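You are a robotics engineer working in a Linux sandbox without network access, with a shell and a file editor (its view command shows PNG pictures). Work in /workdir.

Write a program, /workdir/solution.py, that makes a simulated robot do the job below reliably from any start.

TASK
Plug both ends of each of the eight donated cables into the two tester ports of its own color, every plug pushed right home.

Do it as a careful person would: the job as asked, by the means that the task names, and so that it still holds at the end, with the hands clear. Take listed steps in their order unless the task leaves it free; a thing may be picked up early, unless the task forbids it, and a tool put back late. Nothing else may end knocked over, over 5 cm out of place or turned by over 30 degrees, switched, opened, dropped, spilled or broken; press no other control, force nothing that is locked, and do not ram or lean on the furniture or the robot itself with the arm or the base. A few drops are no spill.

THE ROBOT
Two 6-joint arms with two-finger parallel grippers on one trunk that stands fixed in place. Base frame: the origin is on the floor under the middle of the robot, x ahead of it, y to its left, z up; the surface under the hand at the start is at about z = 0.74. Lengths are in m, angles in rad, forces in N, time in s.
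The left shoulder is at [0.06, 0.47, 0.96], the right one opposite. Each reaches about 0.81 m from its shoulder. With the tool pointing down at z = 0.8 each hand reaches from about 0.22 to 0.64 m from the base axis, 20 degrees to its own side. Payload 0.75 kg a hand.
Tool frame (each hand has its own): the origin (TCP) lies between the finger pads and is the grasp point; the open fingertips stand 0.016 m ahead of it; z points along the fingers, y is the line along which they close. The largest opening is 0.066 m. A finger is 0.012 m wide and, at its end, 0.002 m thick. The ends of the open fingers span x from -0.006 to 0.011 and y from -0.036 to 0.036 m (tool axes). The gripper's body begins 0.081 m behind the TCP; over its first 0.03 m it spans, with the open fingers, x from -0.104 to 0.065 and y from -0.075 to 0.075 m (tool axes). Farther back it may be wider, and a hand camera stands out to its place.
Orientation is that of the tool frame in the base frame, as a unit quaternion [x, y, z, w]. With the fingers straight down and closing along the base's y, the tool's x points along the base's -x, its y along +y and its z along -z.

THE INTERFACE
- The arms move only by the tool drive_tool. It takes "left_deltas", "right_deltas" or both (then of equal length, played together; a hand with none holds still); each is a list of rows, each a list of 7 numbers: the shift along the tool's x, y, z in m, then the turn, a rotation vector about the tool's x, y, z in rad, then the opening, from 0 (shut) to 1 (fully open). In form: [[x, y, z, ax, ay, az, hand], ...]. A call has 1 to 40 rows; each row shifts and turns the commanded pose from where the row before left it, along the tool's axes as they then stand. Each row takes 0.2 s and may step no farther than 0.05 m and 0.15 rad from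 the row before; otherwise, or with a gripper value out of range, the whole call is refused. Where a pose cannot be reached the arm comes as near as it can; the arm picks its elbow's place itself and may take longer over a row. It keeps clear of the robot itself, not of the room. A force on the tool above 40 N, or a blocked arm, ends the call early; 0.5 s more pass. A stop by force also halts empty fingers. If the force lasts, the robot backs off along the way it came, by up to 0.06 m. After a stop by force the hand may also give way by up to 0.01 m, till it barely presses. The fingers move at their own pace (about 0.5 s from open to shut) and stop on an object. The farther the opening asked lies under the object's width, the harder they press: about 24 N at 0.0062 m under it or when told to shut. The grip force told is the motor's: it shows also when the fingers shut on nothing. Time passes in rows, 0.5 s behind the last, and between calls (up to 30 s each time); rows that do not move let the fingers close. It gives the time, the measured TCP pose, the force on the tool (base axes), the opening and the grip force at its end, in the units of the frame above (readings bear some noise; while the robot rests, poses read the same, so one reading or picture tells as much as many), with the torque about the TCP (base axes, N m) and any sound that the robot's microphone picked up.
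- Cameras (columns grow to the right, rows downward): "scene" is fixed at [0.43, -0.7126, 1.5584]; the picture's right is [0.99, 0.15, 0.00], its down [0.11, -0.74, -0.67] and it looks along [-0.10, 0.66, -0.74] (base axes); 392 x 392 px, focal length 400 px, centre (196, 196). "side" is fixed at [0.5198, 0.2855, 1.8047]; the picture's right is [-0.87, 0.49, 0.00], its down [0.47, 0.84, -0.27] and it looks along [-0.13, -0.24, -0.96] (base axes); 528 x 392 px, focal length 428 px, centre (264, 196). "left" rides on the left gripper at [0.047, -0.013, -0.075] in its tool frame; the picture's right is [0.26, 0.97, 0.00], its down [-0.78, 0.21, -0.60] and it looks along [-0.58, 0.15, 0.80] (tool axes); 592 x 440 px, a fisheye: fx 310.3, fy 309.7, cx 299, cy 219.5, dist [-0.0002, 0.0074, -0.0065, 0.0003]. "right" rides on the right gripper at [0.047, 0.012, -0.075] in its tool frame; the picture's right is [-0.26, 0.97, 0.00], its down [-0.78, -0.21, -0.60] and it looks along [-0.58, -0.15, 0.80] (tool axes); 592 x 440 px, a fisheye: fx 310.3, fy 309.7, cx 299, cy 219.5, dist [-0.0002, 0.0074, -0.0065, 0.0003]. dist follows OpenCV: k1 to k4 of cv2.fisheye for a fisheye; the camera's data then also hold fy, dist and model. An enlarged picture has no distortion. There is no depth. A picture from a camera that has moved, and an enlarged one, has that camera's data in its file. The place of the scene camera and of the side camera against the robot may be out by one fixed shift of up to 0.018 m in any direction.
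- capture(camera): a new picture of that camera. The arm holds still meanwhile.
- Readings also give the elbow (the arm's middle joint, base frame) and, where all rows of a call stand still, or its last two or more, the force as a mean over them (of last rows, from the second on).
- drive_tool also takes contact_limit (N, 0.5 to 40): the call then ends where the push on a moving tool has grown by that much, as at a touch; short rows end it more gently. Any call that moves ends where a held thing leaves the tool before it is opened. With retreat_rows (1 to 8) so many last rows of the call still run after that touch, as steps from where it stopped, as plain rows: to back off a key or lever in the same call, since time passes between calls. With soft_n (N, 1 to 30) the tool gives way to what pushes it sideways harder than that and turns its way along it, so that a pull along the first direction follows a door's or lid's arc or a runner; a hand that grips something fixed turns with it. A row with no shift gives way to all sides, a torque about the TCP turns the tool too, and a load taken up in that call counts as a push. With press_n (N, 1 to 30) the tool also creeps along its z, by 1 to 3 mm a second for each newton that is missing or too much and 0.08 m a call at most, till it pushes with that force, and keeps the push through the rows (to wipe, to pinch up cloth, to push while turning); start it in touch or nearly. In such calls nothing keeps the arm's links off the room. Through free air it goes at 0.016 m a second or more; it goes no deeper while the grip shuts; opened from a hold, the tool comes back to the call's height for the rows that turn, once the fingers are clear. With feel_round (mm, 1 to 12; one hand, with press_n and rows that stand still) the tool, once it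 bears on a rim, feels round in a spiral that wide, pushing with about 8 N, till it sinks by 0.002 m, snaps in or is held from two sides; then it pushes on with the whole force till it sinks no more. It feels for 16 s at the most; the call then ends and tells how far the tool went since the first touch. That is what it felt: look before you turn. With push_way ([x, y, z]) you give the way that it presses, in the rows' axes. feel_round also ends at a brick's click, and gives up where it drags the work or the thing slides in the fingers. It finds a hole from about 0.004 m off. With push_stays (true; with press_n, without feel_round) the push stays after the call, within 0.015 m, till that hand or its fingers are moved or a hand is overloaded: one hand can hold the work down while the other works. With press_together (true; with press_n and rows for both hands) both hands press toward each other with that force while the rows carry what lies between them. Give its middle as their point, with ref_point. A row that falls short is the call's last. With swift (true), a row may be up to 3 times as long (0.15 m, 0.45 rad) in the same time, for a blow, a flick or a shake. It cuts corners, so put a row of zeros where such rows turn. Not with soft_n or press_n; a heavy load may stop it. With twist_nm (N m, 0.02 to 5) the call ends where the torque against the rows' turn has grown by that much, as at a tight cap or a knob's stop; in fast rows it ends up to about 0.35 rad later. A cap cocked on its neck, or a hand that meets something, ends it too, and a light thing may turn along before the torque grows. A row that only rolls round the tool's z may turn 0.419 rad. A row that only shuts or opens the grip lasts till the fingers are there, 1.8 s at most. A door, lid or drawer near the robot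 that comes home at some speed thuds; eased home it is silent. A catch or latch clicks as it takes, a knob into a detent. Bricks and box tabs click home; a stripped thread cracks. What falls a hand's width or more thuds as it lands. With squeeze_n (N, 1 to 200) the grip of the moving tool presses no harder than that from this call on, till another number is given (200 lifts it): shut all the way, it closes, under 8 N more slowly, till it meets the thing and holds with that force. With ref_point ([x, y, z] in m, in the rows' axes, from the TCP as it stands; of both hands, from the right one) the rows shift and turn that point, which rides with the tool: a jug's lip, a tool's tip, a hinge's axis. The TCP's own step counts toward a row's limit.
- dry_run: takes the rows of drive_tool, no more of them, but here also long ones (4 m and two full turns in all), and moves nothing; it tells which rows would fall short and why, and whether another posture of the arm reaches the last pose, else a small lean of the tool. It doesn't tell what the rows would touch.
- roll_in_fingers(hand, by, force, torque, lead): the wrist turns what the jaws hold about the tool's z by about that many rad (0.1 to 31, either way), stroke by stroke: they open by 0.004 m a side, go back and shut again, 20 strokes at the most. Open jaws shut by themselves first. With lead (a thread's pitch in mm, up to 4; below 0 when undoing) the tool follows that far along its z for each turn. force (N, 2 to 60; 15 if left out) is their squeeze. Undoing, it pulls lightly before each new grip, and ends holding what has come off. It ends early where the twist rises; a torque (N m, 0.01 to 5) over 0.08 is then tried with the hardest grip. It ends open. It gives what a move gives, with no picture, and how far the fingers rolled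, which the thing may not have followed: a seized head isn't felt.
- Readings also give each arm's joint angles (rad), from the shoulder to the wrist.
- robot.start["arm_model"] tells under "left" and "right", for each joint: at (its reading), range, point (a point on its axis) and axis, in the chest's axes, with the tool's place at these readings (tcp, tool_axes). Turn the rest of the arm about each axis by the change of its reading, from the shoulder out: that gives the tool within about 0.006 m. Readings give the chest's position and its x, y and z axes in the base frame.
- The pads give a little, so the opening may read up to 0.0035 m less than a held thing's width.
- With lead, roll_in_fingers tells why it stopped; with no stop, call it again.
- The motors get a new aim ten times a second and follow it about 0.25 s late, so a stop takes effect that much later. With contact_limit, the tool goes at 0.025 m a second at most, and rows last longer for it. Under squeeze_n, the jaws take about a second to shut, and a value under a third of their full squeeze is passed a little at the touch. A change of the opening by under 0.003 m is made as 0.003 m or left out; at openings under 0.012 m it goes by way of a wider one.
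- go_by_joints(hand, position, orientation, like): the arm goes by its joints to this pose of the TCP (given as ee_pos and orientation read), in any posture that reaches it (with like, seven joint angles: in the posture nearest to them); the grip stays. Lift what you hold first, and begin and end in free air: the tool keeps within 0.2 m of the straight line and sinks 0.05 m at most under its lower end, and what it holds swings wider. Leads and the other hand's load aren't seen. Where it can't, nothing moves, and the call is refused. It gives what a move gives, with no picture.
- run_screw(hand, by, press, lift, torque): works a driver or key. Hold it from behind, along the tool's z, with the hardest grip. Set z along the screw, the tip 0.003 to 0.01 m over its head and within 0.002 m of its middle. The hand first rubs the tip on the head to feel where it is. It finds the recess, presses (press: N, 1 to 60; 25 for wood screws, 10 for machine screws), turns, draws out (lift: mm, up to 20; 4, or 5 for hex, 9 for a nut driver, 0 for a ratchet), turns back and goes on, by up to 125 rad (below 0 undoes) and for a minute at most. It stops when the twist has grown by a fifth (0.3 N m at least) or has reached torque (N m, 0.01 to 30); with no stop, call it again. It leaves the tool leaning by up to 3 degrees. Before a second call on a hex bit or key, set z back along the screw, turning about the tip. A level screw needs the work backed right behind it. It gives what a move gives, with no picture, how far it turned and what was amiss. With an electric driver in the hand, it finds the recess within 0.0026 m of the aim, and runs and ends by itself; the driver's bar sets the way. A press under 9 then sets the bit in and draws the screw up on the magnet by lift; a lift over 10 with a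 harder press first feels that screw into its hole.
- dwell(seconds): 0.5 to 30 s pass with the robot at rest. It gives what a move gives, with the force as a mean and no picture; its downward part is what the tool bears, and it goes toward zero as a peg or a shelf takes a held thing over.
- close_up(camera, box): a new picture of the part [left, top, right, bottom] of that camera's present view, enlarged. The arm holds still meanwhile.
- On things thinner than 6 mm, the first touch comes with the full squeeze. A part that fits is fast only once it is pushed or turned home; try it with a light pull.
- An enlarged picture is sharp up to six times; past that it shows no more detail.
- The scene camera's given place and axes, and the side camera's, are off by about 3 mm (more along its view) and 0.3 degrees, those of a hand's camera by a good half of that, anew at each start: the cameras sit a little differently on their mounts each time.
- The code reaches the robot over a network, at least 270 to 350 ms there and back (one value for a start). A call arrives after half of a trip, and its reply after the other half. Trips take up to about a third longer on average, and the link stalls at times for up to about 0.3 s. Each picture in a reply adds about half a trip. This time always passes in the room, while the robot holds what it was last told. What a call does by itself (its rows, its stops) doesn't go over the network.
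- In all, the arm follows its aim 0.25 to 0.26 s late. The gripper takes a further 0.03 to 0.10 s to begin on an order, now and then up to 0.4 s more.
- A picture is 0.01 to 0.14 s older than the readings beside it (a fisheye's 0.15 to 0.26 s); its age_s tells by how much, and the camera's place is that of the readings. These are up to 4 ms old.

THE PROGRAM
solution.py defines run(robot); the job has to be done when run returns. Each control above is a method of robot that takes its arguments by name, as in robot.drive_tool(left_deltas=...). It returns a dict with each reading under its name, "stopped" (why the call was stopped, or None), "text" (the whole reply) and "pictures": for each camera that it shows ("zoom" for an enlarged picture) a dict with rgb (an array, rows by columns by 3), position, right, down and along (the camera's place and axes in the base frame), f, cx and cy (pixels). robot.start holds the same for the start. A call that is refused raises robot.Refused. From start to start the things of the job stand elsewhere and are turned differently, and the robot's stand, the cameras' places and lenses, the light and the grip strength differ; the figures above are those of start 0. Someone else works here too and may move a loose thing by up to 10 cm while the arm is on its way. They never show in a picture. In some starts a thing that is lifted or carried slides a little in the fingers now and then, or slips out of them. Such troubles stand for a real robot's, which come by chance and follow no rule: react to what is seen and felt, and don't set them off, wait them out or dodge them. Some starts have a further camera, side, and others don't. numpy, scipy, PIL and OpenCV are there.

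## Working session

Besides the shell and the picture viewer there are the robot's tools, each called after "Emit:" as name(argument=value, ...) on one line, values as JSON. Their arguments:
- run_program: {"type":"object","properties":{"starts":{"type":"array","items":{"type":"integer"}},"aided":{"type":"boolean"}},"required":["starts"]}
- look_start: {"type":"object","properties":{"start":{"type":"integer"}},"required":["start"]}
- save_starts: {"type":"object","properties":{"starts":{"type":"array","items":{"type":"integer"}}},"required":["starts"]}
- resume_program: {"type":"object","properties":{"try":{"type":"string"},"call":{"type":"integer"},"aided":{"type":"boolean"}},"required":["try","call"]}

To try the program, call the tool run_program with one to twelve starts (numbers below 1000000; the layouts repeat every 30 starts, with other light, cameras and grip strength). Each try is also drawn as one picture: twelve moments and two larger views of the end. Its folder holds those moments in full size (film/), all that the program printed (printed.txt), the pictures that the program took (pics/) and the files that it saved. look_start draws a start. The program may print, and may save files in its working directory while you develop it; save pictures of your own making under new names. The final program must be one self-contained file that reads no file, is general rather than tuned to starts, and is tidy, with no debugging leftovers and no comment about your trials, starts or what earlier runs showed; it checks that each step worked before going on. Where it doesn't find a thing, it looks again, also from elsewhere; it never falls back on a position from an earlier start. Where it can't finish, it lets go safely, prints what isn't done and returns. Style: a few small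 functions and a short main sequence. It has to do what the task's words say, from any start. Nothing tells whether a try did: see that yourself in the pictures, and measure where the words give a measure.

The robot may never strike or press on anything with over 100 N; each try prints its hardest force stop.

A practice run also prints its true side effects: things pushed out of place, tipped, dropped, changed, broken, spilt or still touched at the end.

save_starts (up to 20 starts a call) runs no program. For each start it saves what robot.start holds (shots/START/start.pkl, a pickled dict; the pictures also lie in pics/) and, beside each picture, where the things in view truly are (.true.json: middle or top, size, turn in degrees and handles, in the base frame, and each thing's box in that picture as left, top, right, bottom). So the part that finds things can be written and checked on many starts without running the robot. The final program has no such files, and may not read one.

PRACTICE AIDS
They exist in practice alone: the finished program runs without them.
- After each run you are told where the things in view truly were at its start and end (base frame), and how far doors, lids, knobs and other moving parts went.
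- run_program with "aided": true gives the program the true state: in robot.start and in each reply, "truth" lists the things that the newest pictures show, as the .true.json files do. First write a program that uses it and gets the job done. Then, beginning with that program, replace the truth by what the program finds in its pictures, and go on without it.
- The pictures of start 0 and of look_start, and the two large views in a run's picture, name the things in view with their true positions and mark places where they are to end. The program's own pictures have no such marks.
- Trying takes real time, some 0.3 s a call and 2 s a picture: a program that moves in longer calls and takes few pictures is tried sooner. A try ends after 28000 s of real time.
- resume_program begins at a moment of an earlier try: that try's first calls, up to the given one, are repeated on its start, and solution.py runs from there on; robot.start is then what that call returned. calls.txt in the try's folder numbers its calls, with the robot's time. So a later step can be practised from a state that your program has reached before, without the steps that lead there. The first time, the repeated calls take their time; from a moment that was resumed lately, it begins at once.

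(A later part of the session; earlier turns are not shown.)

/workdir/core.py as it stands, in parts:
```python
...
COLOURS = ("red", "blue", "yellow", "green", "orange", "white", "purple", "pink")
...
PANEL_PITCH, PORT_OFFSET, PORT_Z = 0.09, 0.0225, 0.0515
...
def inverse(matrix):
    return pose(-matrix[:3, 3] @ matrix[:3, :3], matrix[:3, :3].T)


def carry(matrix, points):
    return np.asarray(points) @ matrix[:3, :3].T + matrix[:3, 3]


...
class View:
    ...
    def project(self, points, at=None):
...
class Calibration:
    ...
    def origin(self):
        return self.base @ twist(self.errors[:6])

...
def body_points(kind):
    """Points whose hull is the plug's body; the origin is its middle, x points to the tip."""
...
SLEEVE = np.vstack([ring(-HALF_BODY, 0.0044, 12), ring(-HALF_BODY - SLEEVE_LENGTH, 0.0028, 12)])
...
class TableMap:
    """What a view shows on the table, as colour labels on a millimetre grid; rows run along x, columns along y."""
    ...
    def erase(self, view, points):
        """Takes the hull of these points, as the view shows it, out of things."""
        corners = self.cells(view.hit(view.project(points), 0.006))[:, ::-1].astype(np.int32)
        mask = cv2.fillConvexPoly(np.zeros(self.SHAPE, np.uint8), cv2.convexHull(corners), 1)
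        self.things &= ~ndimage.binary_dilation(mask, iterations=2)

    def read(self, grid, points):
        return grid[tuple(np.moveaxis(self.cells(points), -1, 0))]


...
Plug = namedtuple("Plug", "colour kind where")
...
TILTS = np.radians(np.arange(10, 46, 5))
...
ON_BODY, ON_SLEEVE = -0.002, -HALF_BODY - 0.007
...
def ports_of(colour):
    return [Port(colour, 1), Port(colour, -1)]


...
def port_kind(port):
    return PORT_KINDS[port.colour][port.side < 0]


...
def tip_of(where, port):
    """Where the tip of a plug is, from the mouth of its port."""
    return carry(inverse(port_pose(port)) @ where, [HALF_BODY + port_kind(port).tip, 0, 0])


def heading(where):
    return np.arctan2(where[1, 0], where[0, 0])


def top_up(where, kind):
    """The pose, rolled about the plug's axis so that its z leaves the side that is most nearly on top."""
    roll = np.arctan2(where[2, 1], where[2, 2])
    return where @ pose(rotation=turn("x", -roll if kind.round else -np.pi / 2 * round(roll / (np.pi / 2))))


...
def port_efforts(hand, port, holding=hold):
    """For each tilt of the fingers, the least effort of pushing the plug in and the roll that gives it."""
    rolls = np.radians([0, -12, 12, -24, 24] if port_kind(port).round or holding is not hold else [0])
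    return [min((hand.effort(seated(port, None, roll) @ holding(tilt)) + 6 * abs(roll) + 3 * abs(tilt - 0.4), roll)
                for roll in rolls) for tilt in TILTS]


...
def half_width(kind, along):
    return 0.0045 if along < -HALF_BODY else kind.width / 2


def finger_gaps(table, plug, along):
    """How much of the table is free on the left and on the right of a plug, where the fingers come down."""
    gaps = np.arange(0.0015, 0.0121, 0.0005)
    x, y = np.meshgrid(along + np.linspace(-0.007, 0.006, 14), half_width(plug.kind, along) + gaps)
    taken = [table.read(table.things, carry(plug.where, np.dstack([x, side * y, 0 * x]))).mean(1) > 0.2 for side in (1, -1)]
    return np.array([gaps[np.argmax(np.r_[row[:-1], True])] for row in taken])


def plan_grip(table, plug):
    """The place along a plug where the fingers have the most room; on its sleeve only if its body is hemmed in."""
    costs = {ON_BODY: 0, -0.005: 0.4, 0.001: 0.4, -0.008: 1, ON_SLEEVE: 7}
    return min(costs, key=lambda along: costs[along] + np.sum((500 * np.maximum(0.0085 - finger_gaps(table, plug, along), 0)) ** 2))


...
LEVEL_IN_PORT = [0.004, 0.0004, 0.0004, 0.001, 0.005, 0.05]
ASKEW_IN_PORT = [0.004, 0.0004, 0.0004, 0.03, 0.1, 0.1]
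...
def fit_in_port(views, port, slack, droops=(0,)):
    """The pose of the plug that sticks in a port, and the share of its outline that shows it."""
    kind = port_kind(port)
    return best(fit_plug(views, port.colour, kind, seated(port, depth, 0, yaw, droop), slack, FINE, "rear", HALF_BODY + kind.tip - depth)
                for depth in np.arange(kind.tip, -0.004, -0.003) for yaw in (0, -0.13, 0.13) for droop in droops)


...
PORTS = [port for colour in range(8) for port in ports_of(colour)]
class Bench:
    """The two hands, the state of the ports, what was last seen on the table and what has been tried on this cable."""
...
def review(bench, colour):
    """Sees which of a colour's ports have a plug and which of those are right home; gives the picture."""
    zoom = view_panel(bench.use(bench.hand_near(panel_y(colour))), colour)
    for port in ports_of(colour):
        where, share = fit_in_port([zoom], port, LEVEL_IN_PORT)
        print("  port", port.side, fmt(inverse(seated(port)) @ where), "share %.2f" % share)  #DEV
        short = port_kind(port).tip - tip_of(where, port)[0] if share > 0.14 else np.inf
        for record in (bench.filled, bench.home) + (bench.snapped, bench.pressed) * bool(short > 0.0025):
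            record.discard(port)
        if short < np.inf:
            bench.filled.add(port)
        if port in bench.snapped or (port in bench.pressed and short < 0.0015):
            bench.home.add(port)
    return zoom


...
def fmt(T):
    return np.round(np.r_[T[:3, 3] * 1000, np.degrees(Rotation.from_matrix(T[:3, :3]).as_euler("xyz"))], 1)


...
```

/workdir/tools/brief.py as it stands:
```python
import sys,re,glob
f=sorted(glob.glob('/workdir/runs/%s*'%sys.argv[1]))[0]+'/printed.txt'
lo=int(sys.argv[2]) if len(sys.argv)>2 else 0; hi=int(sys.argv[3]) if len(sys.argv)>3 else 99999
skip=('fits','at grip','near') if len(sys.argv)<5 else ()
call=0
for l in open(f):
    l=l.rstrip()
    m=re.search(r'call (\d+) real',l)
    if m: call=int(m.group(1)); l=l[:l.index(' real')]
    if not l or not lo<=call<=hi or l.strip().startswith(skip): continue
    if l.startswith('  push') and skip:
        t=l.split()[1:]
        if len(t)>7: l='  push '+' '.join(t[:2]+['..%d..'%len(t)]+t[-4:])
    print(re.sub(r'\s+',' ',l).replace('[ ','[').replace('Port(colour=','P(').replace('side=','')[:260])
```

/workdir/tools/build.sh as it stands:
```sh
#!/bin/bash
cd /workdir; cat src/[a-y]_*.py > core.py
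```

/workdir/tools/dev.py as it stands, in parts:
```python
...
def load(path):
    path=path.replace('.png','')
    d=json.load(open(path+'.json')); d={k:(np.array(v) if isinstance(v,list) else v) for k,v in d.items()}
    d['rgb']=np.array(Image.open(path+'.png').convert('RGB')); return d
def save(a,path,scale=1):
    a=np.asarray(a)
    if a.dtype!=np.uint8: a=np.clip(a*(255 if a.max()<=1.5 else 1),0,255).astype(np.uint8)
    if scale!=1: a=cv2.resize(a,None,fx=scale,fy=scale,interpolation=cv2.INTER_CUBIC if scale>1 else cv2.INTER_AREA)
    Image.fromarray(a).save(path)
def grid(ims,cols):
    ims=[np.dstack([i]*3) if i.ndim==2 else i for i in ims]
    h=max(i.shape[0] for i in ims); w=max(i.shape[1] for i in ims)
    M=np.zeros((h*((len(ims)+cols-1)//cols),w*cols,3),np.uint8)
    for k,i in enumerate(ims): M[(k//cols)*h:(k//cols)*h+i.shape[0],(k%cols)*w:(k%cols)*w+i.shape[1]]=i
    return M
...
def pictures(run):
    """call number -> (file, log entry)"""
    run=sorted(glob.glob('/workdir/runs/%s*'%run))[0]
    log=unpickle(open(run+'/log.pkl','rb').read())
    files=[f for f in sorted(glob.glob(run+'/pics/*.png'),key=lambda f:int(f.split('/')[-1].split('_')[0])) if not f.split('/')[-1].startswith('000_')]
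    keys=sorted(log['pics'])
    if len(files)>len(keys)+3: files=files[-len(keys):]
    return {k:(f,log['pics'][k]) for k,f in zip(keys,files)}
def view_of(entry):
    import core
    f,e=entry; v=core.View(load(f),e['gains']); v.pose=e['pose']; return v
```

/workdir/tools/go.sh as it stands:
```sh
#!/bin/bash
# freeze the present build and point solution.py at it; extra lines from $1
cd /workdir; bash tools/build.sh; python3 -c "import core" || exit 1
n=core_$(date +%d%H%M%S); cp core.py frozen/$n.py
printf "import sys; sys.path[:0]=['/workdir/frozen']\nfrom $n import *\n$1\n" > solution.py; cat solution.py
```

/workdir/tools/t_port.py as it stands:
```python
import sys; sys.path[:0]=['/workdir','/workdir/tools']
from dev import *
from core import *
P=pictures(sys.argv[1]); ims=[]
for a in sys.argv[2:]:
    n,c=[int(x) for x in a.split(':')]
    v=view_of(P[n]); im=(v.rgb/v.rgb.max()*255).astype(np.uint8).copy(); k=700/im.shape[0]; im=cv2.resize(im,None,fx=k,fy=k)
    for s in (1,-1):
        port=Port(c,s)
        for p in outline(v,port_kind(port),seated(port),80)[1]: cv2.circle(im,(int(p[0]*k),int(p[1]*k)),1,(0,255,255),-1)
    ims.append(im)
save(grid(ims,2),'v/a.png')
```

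View /workdir/v/a.png

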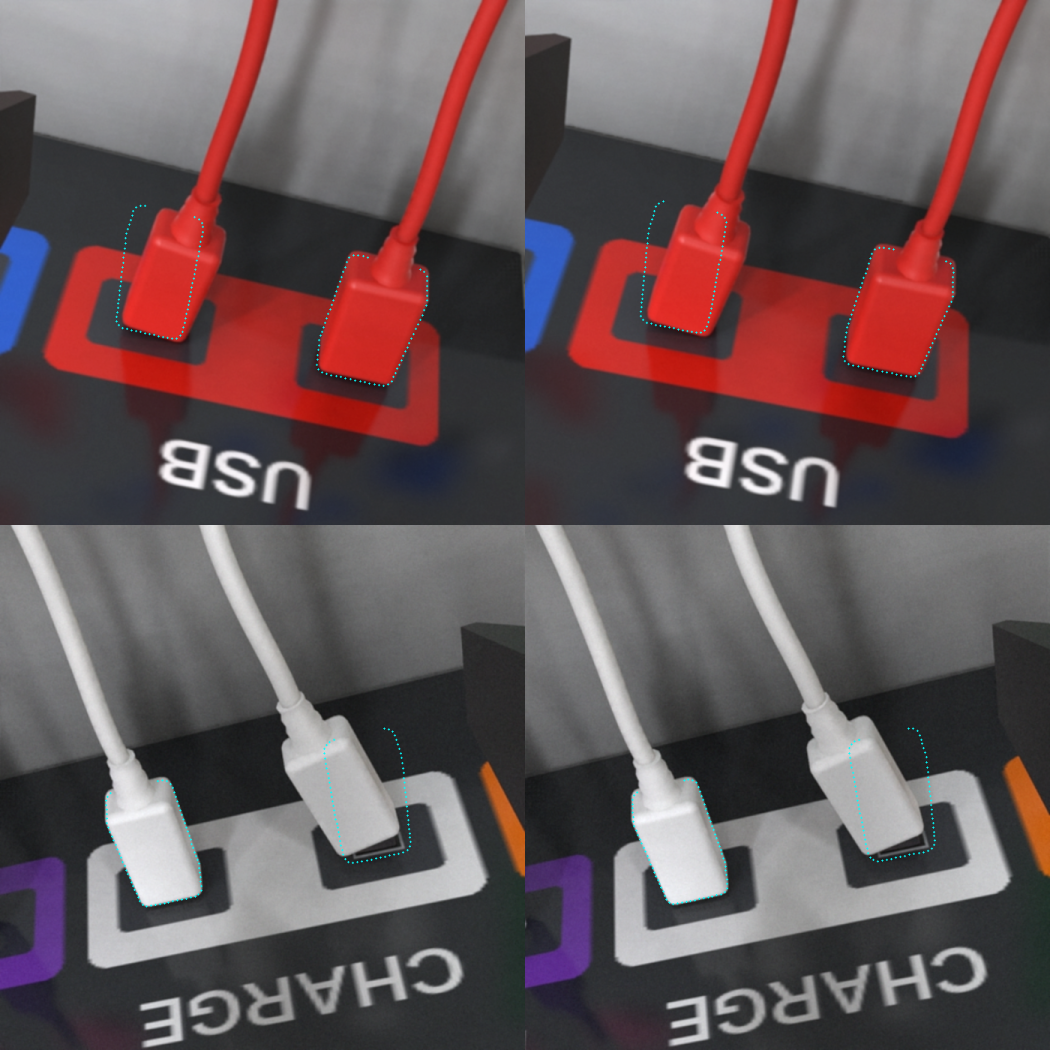

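```bash
cd /workdir && python3 - <<'EOF'
import re
p='src/f_act.py'; s=open(p).read()
s=s.replace("for yaw in (0, -0.13, 0.13) for droop in droops)","for yaw in (0, -0.12, 0.12, -0.25, 0.25) for droop in droops)")
open(p,'w').write(s)
EOF
bash tools/build.sh; cat > tools/t_review.py <<'EOF'
import sys; sys.path[:0]=['/workdir','/workdir/tools']
from dev import *
from core import *
import time
for run in sys.argv[1:]:
    P=pictures(run)
    for n,(f,e) in P.items():
        if e['kind']=='look_at' and abs(e['args'][0][2]-PORT_Z)<1e-6 and abs(e['args'][0][0]+0.02)<1e-6:
            c=int(round(3.5-e['args'][0][1]/PANEL_PITCH)); v=view_of((f,e)); out=[]
            t=time.time(); show=False
            for port in ports_of(c):
                w,s=fit_in_port([v],port,LEVEL_IN_PORT)
                o="short %.1f share %.2f yaw %.0f"%(1000*(port_kind(port).tip-tip_of(w,port)[0]),s,np.degrees(heading(w)))
                if s<0.23 or abs(heading(w))>0.05:
                    show=True
                    w,s=fit_in_port([v],port,ASKEW_IN_PORT,(0.15,0.3))
                    o+=" => short %.1f share %.2f %s"%(1000*(port_kind(port).tip-tip_of(w,port)[0]),s,fmt(w)[3:])
                out.append(o)
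            if show: print(run,n,COLOURS[c],out,"%.1fs"%(time.time()-t),flush=True)
EOF
python3 tools/t_review.py 021_start0 021_start1 021_start2 021_start3 021_start5 021_start8
```

```text
021_start0 95 red ['short 1.1 share 0.30 yaw 2', 'short 0.0 share 0.00 yaw 0 => short 0.1 share 0.00 [ 0.  -8.6  0. ]'] 0.2s
021_start0 148 red ['short 1.2 share 0.31 yaw 1', 'short 0.5 share 0.32 yaw -9 => short 0.4 share 0.32 [-0.9 -0.1 -9.2]'] 0.7s
021_start0 165 red ['short 1.0 share 0.30 yaw 0', 'short 0.3 share 0.32 yaw -10 => short 0.3 share 0.32 [-0.8  0.1 -9.5]'] 0.5s
021_start0 182 red ['short 1.1 share 0.29 yaw 0', 'short 0.4 share 0.32 yaw -9 => short 0.2 share 0.32 [-0.8 -0.5 -9.5]'] 0.4s
021_start0 800 green ['short 0.0 share 0.00 yaw 0 => short 0.1 share 0.00 [ 0.  -8.6  0. ]', 'short 0.0 share 0.00 yaw 0 => short 0.1 share 0.00 [ 0.  -8.6  0. ]'] 0.2s
021_start0 869 green ['short 5.0 share 0.35 yaw -2', 'short 0.0 share 0.00 yaw 0 => short 0.1 share 0.00 [ 0.  -8.6  0. ]'] 0.2s
021_start0 897 green ['short 5.5 share 0.35 yaw 6 => short 3.2 share 0.34 [-1.1 -7.   4.8]', 'short 0.0 share 0.00 yaw 0 => short 0.1 share 0.00 [ 0.  -8.6  0. ]'] 0.5s
021_start0 958 orange ['short 0.0 share 0.00 yaw 0 => short 0.3 share 0.00 [ 0.  -8.6  0. ]', 'short 0.0 share 0.00 yaw 0 => short 0.3 share 0.00 [ 0.  -8.6  0. ]'] 0.4s
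021_start0 975 orange ['short 0.0 share 0.00 yaw 0 => short 0.3 share 0.00 [ 0.  -8.6  0. ]', 'short 0.0 share 0.00 yaw 0 => short 0.3 share 0.00 [ 0.  -8.6  0. ]'] 0.4s
021_start0 995 orange ['short 0.0 share 0.00 yaw 0 => short 0.3 share 0.00 [ 0.  -8.6  0. ]', 'short 0.0 share 0.00 yaw 0 => short 0.3 share 0.00 [ 0.  -8.6  0. ]'] 0.4s
021_start1 129 blue ['short 0.0 share 0.00 yaw 0 => short 0.1 share 0.00 [ 0.  -8.6  0. ]', 'short 0.0 share 0.00 yaw 0 => short 0.1 share 0.00 [ 0.  -8.6  0. ]'] 0.2s
021_start1 200 blue ['short 0.7 share 0.30 yaw -1', 'short 0.0 share 0.00 yaw 0 => short 0.1 share 0.00 [ 0.  -8.6  0. ]'] 0.2s
021_start1 218 blue ['short 0.7 share 0.31 yaw -1', 'short 0.0 share 0.00 yaw 0 => short 0.1 share 0.00 [ 0.  -8.6  0. ]'] 0.2s
021_start1 414 pink ['short 0.0 share 0.00 yaw 0 => short 0.1 share 0.00 [ 0.  -8.6  0. ]', 'short 4.0 share 0.28 yaw -1'] 0.2s
021_start1 689 white ['short 0.0 share 0.00 yaw 0 => short 0.1 share 0.00 [ 0.  -8.6  0. ]', 'short 0.0 share 0.00 yaw 0 => short 0.1 share 0.00 [ 0.  -8.6  0. ]'] 0.1s
021_start1 900 green ['short 0.2 share 0.31 yaw 1', 'short 0.0 share 0.00 yaw 0 => short 0.1 share 0.00 [ 0.  -8.6  0. ]'] 0.2s
021_start1 987 orange ['short 0.0 share 0.00 yaw 0 => short 0.3 share 0.00 [ 0.  -8.6  0. ]', 'short 0.0 share 0.00 yaw 0 => short 0.3 share 0.00 [ 0.  -8.6  0. ]'] 0.4s
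021_start1 1025 orange ['short 0.0 share 0.00 yaw 0 => short 0.3 share 0.00 [ 0.  -8.6  0. ]', 'short 0.0 share 0.00 yaw 0 => short 0.3 share 0.00 [ 0.  -8.6  0. ]'] 0.4s
021_start1 1044 orange ['short 0.0 share 0.00 yaw 0 => short 0.3 share 0.00 [ 0.  -8.6  0. ]', 'short 0.0 share 0.00 yaw 0 => short 0.3 share 0.00 [ 0.  -8.6  0. ]'] 0.4s
021_start2 294 yellow ['short 3.5 share 0.27 yaw -1', 'short 0.0 share 0.00 yaw 0 => short 0.2 share 0.00 [ 0.  -8.6  0. ]'] 0.3s
021_start2 727 purple ['short 7.7 share 0.28 yaw -3 => short 6.2 share 0.27 [ 0.5 -3.2 -2.8]', 'short 0.6 share 0.28 yaw -0'] 0.5s
021_start2 929 white ['short 5.8 share 0.30 yaw 15 => short 4.3 share 0.31 [-0.1 -3.9 16. ]', 'short 1.1 share 0.27 yaw -0'] 0.3s
021_start2 948 white ['short 5.7 share 0.30 yaw 15 => short 4.1 share 0.31 [-0.3 -4.2 16.2]', 'short 0.9 share 0.28 yaw -0'] 0.3s
021_start2 967 white ['short 5.7 share 0.30 yaw 15 => short 3.5 share 0.31 [-0.3 -5.  16.4]', 'short 0.9 share 0.28 yaw 1'] 0.3s
021_start2 986 white ['short 5.9 share 0.30 yaw 15 => short 4.4 share 0.31 [-0.2 -3.9 16.1]', 'short 1.2 share 0.28 yaw 0'] 0.3s
021_start3 138 red ['short -0.5 share 0.29 yaw 1', 'short 0.6 share 0.32 yaw -10 => short -0.0 share 0.31 [ -0.3  -2.  -10. ]'] 0.3s
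021_start3 155 red ['short -0.5 share 0.28 yaw -0', 'short 0.7 share 0.32 yaw -10 => short -0.1 share 0.31 [ -0.3  -2.  -10.1]'] 0.4s
021_start3 172 red ['short -0.4 share 0.28 yaw 0', 'short 0.7 share 0.32 yaw -10 => short -0.1 share 0.31 [ -0.1  -2.3 -10. ]'] 0.4s
021_start3 189 red ['short -0.2 share 0.28 yaw -0', 'short 0.9 share 0.32 yaw -10 => short 0.8 share 0.32 [ -0.1  -1.2 -10.2]'] 0.3s
021_start3 472 yellow ['short 7.4 share 0.27 yaw 0', 'short 0.0 share 0.00 yaw 0 => short 0.2 share 0.00 [ 0.  -8.6  0. ]'] 0.2s
021_start3 1076 green ['short 0.0 share 0.00 yaw 0 => short 0.1 share 0.00 [ 0.  -8.6  0. ]', 'short 0.0 share 0.00 yaw 0 => short 0.1 share 0.00 [ 0.  -8.6  0. ]'] 0.2s
021_start3 1110 green ['short 0.0 share 0.00 yaw 0 => short 0.1 share 0.00 [ 0.  -8.6  0. ]', 'short 0.0 share 0.00 yaw 0 => short 0.1 share 0.00 [ 0.  -8.6  0. ]'] 0.2s
021_start3 1219 orange ['short 0.0 share 0.00 yaw 0 => short 0.3 share 0.00 [ 0.  -8.6  0. ]', 'short 0.0 share 0.00 yaw 0 => short 0.3 share 0.00 [ 0.  -8.6  0. ]'] 0.4s
021_start3 1234 orange ['short 0.0 share 0.00 yaw 0 => short 0.3 share 0.00 [ 0.  -8.6  0. ]', 'short 0.0 share 0.00 yaw 0 => short 0.3 share 0.00 [ 0.  -8.6  0. ]'] 0.4s
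021_start3 1249 orange ['short 0.0 share 0.00 yaw 0 => short 0.3 share 0.00 [ 0.  -8.6  0. ]', 'short 0.0 share 0.00 yaw 0 => short 0.3 share 0.00 [ 0.  -8.6  0. ]'] 0.4s
021_start5 300 yellow ['short 0.7 share 0.25 yaw -1', 'short 0.0 share 0.00 yaw 0 => short 0.2 share 0.00 [ 0.  -8.6  0. ]'] 0.3s
021_start5 329 yellow ['short 0.4 share 0.25 yaw -1', 'short 0.0 share 0.00 yaw 0 => short 0.2 share 0.00 [ 0.  -8.6  0. ]'] 0.3s
021_start5 474 pink ['short 0.0 share 0.00 yaw 0 => short 0.1 share 0.00 [ 0.  -8.6  0. ]', 'short 4.9 share 0.28 yaw -1'] 0.2s
021_start5 1127 orange ['short 0.0 share 0.00 yaw 0 => short 0.3 share 0.00 [ 0.  -8.6  0. ]', 'short 0.0 share 0.00 yaw 0 => short 0.3 share 0.00 [ 0.  -8.6  0. ]'] 0.4s
021_start5 1151 orange ['short 0.0 share 0.00 yaw 0 => short 0.3 share 0.00 [ 0.  -8.6  0. ]', 'short 0.0 share 0.00 yaw 0 => short 0.3 share 0.00 [ 0.  -8.6  0. ]'] 0.4s
021_start5 1174 orange ['short 0.0 share 0.00 yaw 0 => short 0.3 share 0.00 [ 0.  -8.6  0. ]', 'short 0.0 share 0.00 yaw 0 => short 0.3 share 0.00 [ 0.  -8.6  0. ]'] 0.4s
021_start8 210 blue ['short -0.3 share 0.33 yaw -3 => short -0.9 share 0.33 [ 0.6 -2.4 -3.1]', 'short 0.0 share 0.00 yaw 0 => short 0.1 share 0.00 [ 0.  -8.6  0. ]'] 0.4s
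021_start8 230 blue ['short -0.4 share 0.33 yaw -3', 'short 0.0 share 0.00 yaw 0 => short 0.1 share 0.00 [ 0.  -8.6  0. ]'] 0.2s
021_start8 250 blue ['short -0.4 share 0.31 yaw -4 => short -0.8 share 0.33 [ 1.  -2.7 -3.4]', 'short 0.0 share 0.00 yaw 0 => short 0.1 share 0.00 [ 0.  -8.6  0. ]'] 0.4s
021_start8 918 white ['short 0.5 share 0.29 yaw -1', 'short 3.6 share 0.21 yaw -1 => short 1.1 share 0.23 [-0.5 -8.2  0.5]'] 0.5s
021_start8 930 white ['short 0.6 share 0.29 yaw -1', 'short 3.7 share 0.21 yaw -2 => short -1.7 share 0.21 [ -6.  -26.5   2.5]'] 0.5s
021_start8 943 white ['short 0.6 share 0.28 yaw -1', 'short 3.4 share 0.20 yaw -3 => short -2.5 share 0.22 [ -6.3 -25.7   1.8]'] 0.5s
021_start8 985 green ['short 0.0 share 0.00 yaw 0 => short 0.1 share 0.00 [ 0.  -8.6  0. ]', 'short 0.0 share 0.00 yaw 0 => short 0.1 share 0.00 [ 0.  -8.6  0. ]'] 0.2s
021_start8 1177 orange ['short 0.0 share 0.00 yaw 0 => short 0.3 share 0.00 [ 0.  -8.6  0. ]', 'short 0.1 share 0.28 yaw -1'] 0.5s
021_start8 1202 orange ['short 0.0 share 0.00 yaw 0 => short 0.3 share 0.00 [ 0.  -8.6  0. ]', 'short 0.2 share 0.28 yaw 0'] 0.4s
021_start8 1228 orange ['short 0.0 share 0.00 yaw 0 => short 0.3 share 0.00 [ 0.  -8.6  0. ]', 'short -0.2 share 0.29 yaw -0'] 0.5s
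```

```bash
cd /workdir && python3 tools/brief.py 021_start0 90 144 full | cut -c1-400; python3 tools/brief.py 021_start3 80 137 full; ls runs/021_start0 | head -20; python3 tools/t_port.py 021_start8 918:5 210:1
```

```text
red t=147 call 92
 port 1 [-1. -0.5 -0.2 -0. -0. 0.6] share 0.29
 port -1 [0. 0. 0. 0. 0. 0.] share 0.00
 survey 2 red(-89 201 -45) blu(-213 337 -15) blu(-190 380 -15) yel(-41 185 0)
 fits [0.34 0.51 0.56 0.42 0.63 0.94 0.88 0.79 0.6 0.69]
 inspect USB-C [-91.1 203.6 5.1 0. -0. -51.7] share 0.94
 insert P(0, -1) left effort 26 tilt 20 roll 0
 at grip [-0.5 -0. 0.8 0. -0. -0.1]
 width 13.0 of 14.0 along -2.0
 measure [0.3 0.9 0.5 -0. -0.3 -0. ] share 0.37
 measure [0.2 0.3 0.4 0. -0.3 -0. ] share 0.37
 near [-1.9 -0.7 -0.3]
 near [-1.4 -0.1 -0.1]
 push -0.3,-0.8,0.4@0/9 0.7,-0.7,0.2@0/10 0.7,-0.7,0.2@1/14 0.8,-0.6,0.1@3/13 0.9,-0.7,0.1@5/15 no
 felt [3.3 -0. 3.1] False None ['the left tool went since the first touch: [0.0031, 0.0006, 0.0045]']
 push 4.1,0.3,3.0@0/7 4.1,0.2,3.0@1/5 4.0,0.2,3.0@3/6 4.1,0.2,3.0@5/9 4.2,0.3,2.9@7/11 4.3,0.1,2.8@10/12 4.4,0.1,2.7@12/14 4.6,-0.1,2.8@14/15 4.7,-0.1,2.8@16/23 6.0,0.2,2.8@18/19 SNAP
 missed by 13
red t=228 call 135
 port 1 [0.5 0. 0. -0. 0. 0.1] share 0.28
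 port -1 [0. 0. 0. 0. 0. 0.] share 0.00
 survey 6 blu(-208 327 -29) blu(-156 383 -29) yel(-73 112 7) yel(-74 159 7)
 SETBACK the plug can't be found
calls.txt
film
film.png
log.pkl
pics
printed.txt
solution.py
state_145.z
state_161.z
state_178.z
state_195.z
state_211.z
state_22.z
state_226.z
state_266.z
state_308.z
state_311.z
state_327.z
state_38.z
state_381.z
```

View /workdir/v/a.png

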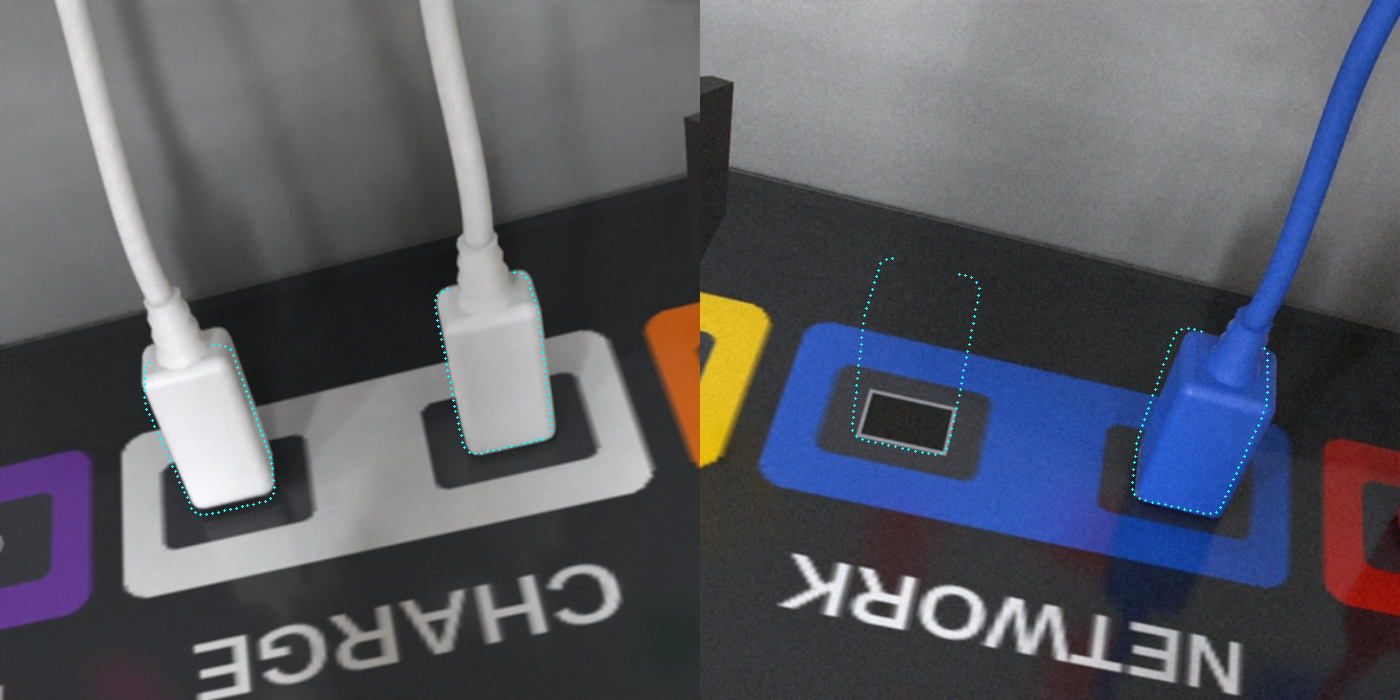

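```bash
cd /workdir && python3 - <<'EOF'
p='src/g_job.py'; s=open(p).read()
s=s.replace("(port in bench.pressed and short < 0.0015):","(port in bench.pressed and short < 0.0015 and abs(heading(where)) < 0.06):")
open(p,'w').write(s)
EOF
bash tools/build.sh; cat > tools/t_gaps.py <<'EOF'
import sys; sys.path[:0]=['/workdir','/workdir/tools']
from dev import *
from core import *
ims=[]
for run in sys.argv[1:]:
    P=pictures(run)
    for n,(f,e) in P.items():
        if e['kind']=='look_at' and abs(e['args'][1]-0.036)<1e-6 and 'draw' in e and n-1 in P:
            kind,where,_=e['draw'][0]; v=view_of(P[n-1]); table=TableMap(v)
            lab=table.read(table.labels,carry(where,np.c_[np.linspace(-.01,.01,9),np.zeros((9,2))])); c=np.bincount(lab).argmax()
            for part in (body_points(kind),SLEEVE): table.erase(v,carry(where,part))
            plug=Plug(c,kind,top_up(where,kind)); along=plan_grip(table,plug); g=finger_gaps(table,plug,along)
            if along!=ON_BODY or g.min()<0.0119:
                print(run,n,c,kind.name,"along",1000*along,"gaps",1000*g,"at body",1000*finger_gaps(table,plug,ON_BODY),flush=True)
                z=view_of((f,e)); im=(z.rgb/z.rgb.max()*255).astype(np.uint8).copy(); k=230/im.shape[0]; im=cv2.resize(im,None,fx=k,fy=k,interpolation=cv2.INTER_AREA)
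                for s,gg in zip((1,-1),g):
                    pts=z.project(carry(plug.where,[(along-0.007,s*(half_width(kind,along)+gg),0),(along+0.006,s*(half_width(kind,along)+gg),0)]))*k
                    cv2.line(im,tuple(int(a) for a in pts[0]),tuple(int(a) for a in pts[1]),(0,255,255),1)
                cv2.putText(im,run[-1]+':'+str(n),(3,15),0,0.5,(0,255,255),1); ims.append(im)
print(len(ims)); save(grid(ims[:42],7),'v/a.png')
EOF
python3 tools/t_gaps.py 021_start1 021_start0
```

```text
021_start1 119 1 network along -8.0 gaps [11.5 12. ] at body [ 4. 12.]
021_start1 136 1 network along -5.0 gaps [12.  7.] at body [12.   6.5]
021_start1 696 3 video along -8.0 gaps [12.   5.5] at body [12.  4.]
021_start1 748 3 video along -2.0 gaps [12.  10.5] at body [12.  10.5]
021_start1 978 4 large jack along -21.0 gaps [12.  8.] at body [12.   2.5]
021_start0 83 0 USB-C along -2.0 gaps [12.   7.5] at body [12.   7.5]
021_start0 273 1 network along -2.0 gaps [12.   9.5] at body [12.   9.5]
021_start0 736 5 USB-C along -2.0 gaps [ 9.5 12. ] at body [ 9.5 12. ]
021_start0 950 4 large jack along -8.0 gaps [8.5 8.5] at body [3.5 4.5]
021_start0 969 4 large jack along -8.0 gaps [8.5 8.5] at body [3. 4.]
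021_start0 987 4 large jack along -8.0 gaps [8.  8.5] at body [3.  4.5]
021_start0 1006 4 large jack along -8.0 gaps [8.5 8.5] at body [3. 4.]
12
```

View /workdir/v/a.png

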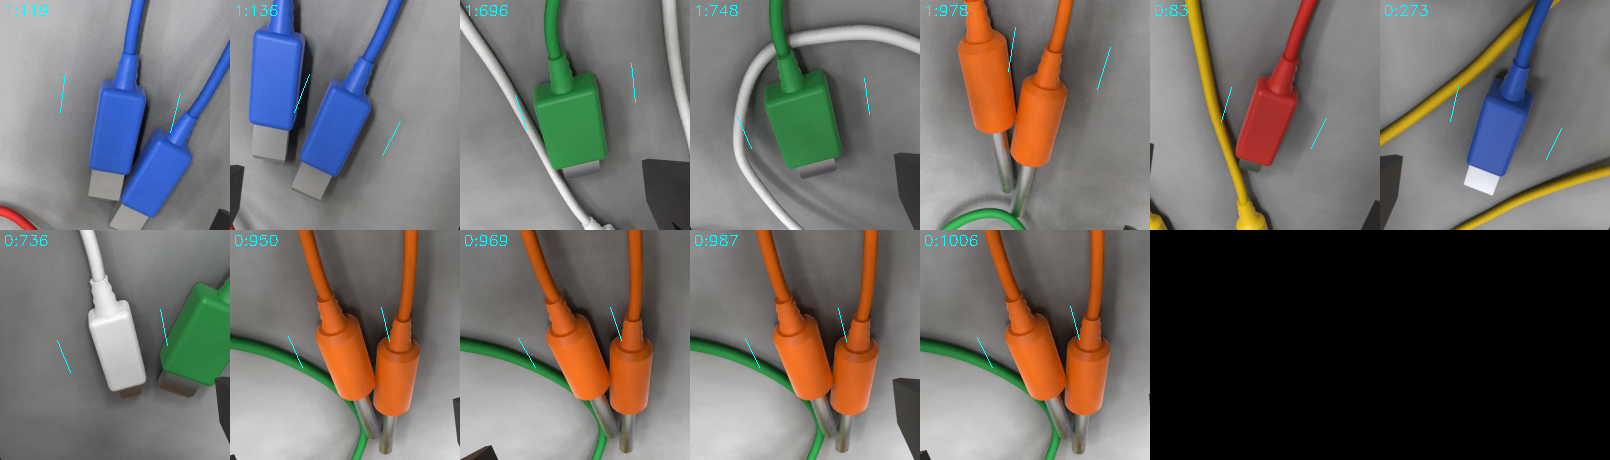

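```bash
cd /workdir && cat > tools/t_reach.py <<'EOF'
import sys; sys.path[:0]=['/workdir','/workdir/tools']
from dev import *
from core import *
class Fake: pass
for s in [int(a) for a in sys.argv[1:]]:
    r=Fake(); r.start=pickle.load(open('shots/%d/start.pkl'%s,'rb')); b=Bench(r)
    o=inverse(b.hands[0].calibration.origin()); print(s,fmt(o))
    for holding in (hold,hold_sleeve):
        out=[]
        for port in PORTS:
            e=[min(zip(port_efforts(h,port,holding),TILTS)) for h in b.hands]
            out.append("%.0f/%.0f"%(min(e[0][0][0],99),min(e[1][0][0],99)))
        print("  ",holding.__name__[:6],*out,flush=True)
EOF
time python3 tools/t_reach.py 0 1 2 3 4 6 9 11
```

```text
0 [483.2  -9.8 729.    0.4   2.2   1.5]
   hold 21/99 21/99 21/99 22/99 22/99 24/40 25/46 29/30 31/26 38/24 99/23 99/22 99/21 99/21 99/21 99/21
   hold_s 21/99 21/99 21/99 22/99 22/99 23/39 25/31 27/28 30/25 36/24 99/22 99/22 99/21 99/21 99/21 99/21
1 [508.9  35.6 743.6   3.5  -2.4  -4.1]
   hold 21/99 21/99 22/99 22/99 22/99 23/99 24/99 26/56 28/29 31/26 99/24 99/23 99/22 99/22 99/21 99/21
   hold_s 21/99 21/99 21/99 22/99 22/99 23/99 24/42 25/32 27/29 30/26 35/24 57/23 99/22 99/22 99/21 99/21
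2 [535.3  22.9 737.4  -2.    1.7   0.7]
   hold 21/99 21/99 22/99 22/99 23/99 24/99 25/99 28/99 31/31 35/28 99/26 99/24 99/23 99/22 99/22 99/21
   hold_s 21/99 21/99 22/99 22/99 22/99 24/99 25/55 27/35 30/31 34/27 48/25 99/24 99/22 99/22 99/21 99/21
3 [505.8 -19.9 738.6   1.6  -2.3  -1.9]
   hold 22/99 22/99 22/99 22/99 23/99 24/36 26/39 31/29 32/25 40/24 99/22 99/22 99/21 99/21 99/21 99/21
   hold_s 21/99 22/99 22/99 22/99 23/61 24/35 25/30 28/27 31/25 38/23 99/22 99/21 99/21 99/21 99/21 99/21
4 [538.2 -24.1 734.    0.1   0.9  -1.6]
   hold 22/99 22/99 22/99 23/99 24/99 26/54 29/99 37/36 36/28 57/26 99/24 99/23 99/23 99/22 99/22 99/22
   hold_s 21/99 22/99 22/99 23/99 24/99 25/47 27/34 31/30 35/27 49/25 99/24 99/23 99/22 99/22 99/22 99/21
6 [488.5 -78.  739.3  -0.4   0.4  -1.3]
   hold 21/99 22/99 22/99 23/99 24/37 26/31 31/29 49/25 42/24 99/23 99/22 99/22 99/21 99/21 99/21 99/21
   hold_s 21/99 22/99 22/99 23/99 24/36 26/30 28/27 31/25 40/23 99/22 99/22 99/21 99/21 99/21 99/21 99/21
9 [547.1  36.4 740.9  -0.   -0.2   2.1]
   hold 21/99 22/99 22/99 22/99 23/99 24/99 25/99 28/99 31/33 36/29 99/26 99/25 99/24 99/23 99/22 99/22
   hold_s 21/99 21/99 22/99 22/99 22/99 24/99 25/52 27/36 30/31 34/28 49/25 99/24 99/23 99/22 99/22 99/22
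11 [478.7 -34.9 737.   -1.2   1.   -1.8]
   hold 21/99 21/99 22/99 22/99 23/99 24/44 26/53 30/32 32/27 39/24 99/23 99/22 99/22 99/22 99/21 99/21
   hold_s 21/99 21/99 21/99 22/99 22/99 24/41 25/32 28/29 31/26 38/24 99/23 99/22 99/22 99/21 99/21 99/21
real	1m8.347s
user	1m5.711s
sys	0m0.607s
```

```bash
cd /workdir && grep -h "^cpu" runs/021_*/printed.txt; bash tools/go.sh "LOG['order']=(0,5); LOG['rounds']=1"
```

```text
cpu 79
cpu 79
cpu 83
cpu 83
cpu 67
cpu 116
import sys; sys.path[:0]=['/workdir/frozen']
from core_31224006 import *
LOG['order']=(0,5); LOG['rounds']=1
```

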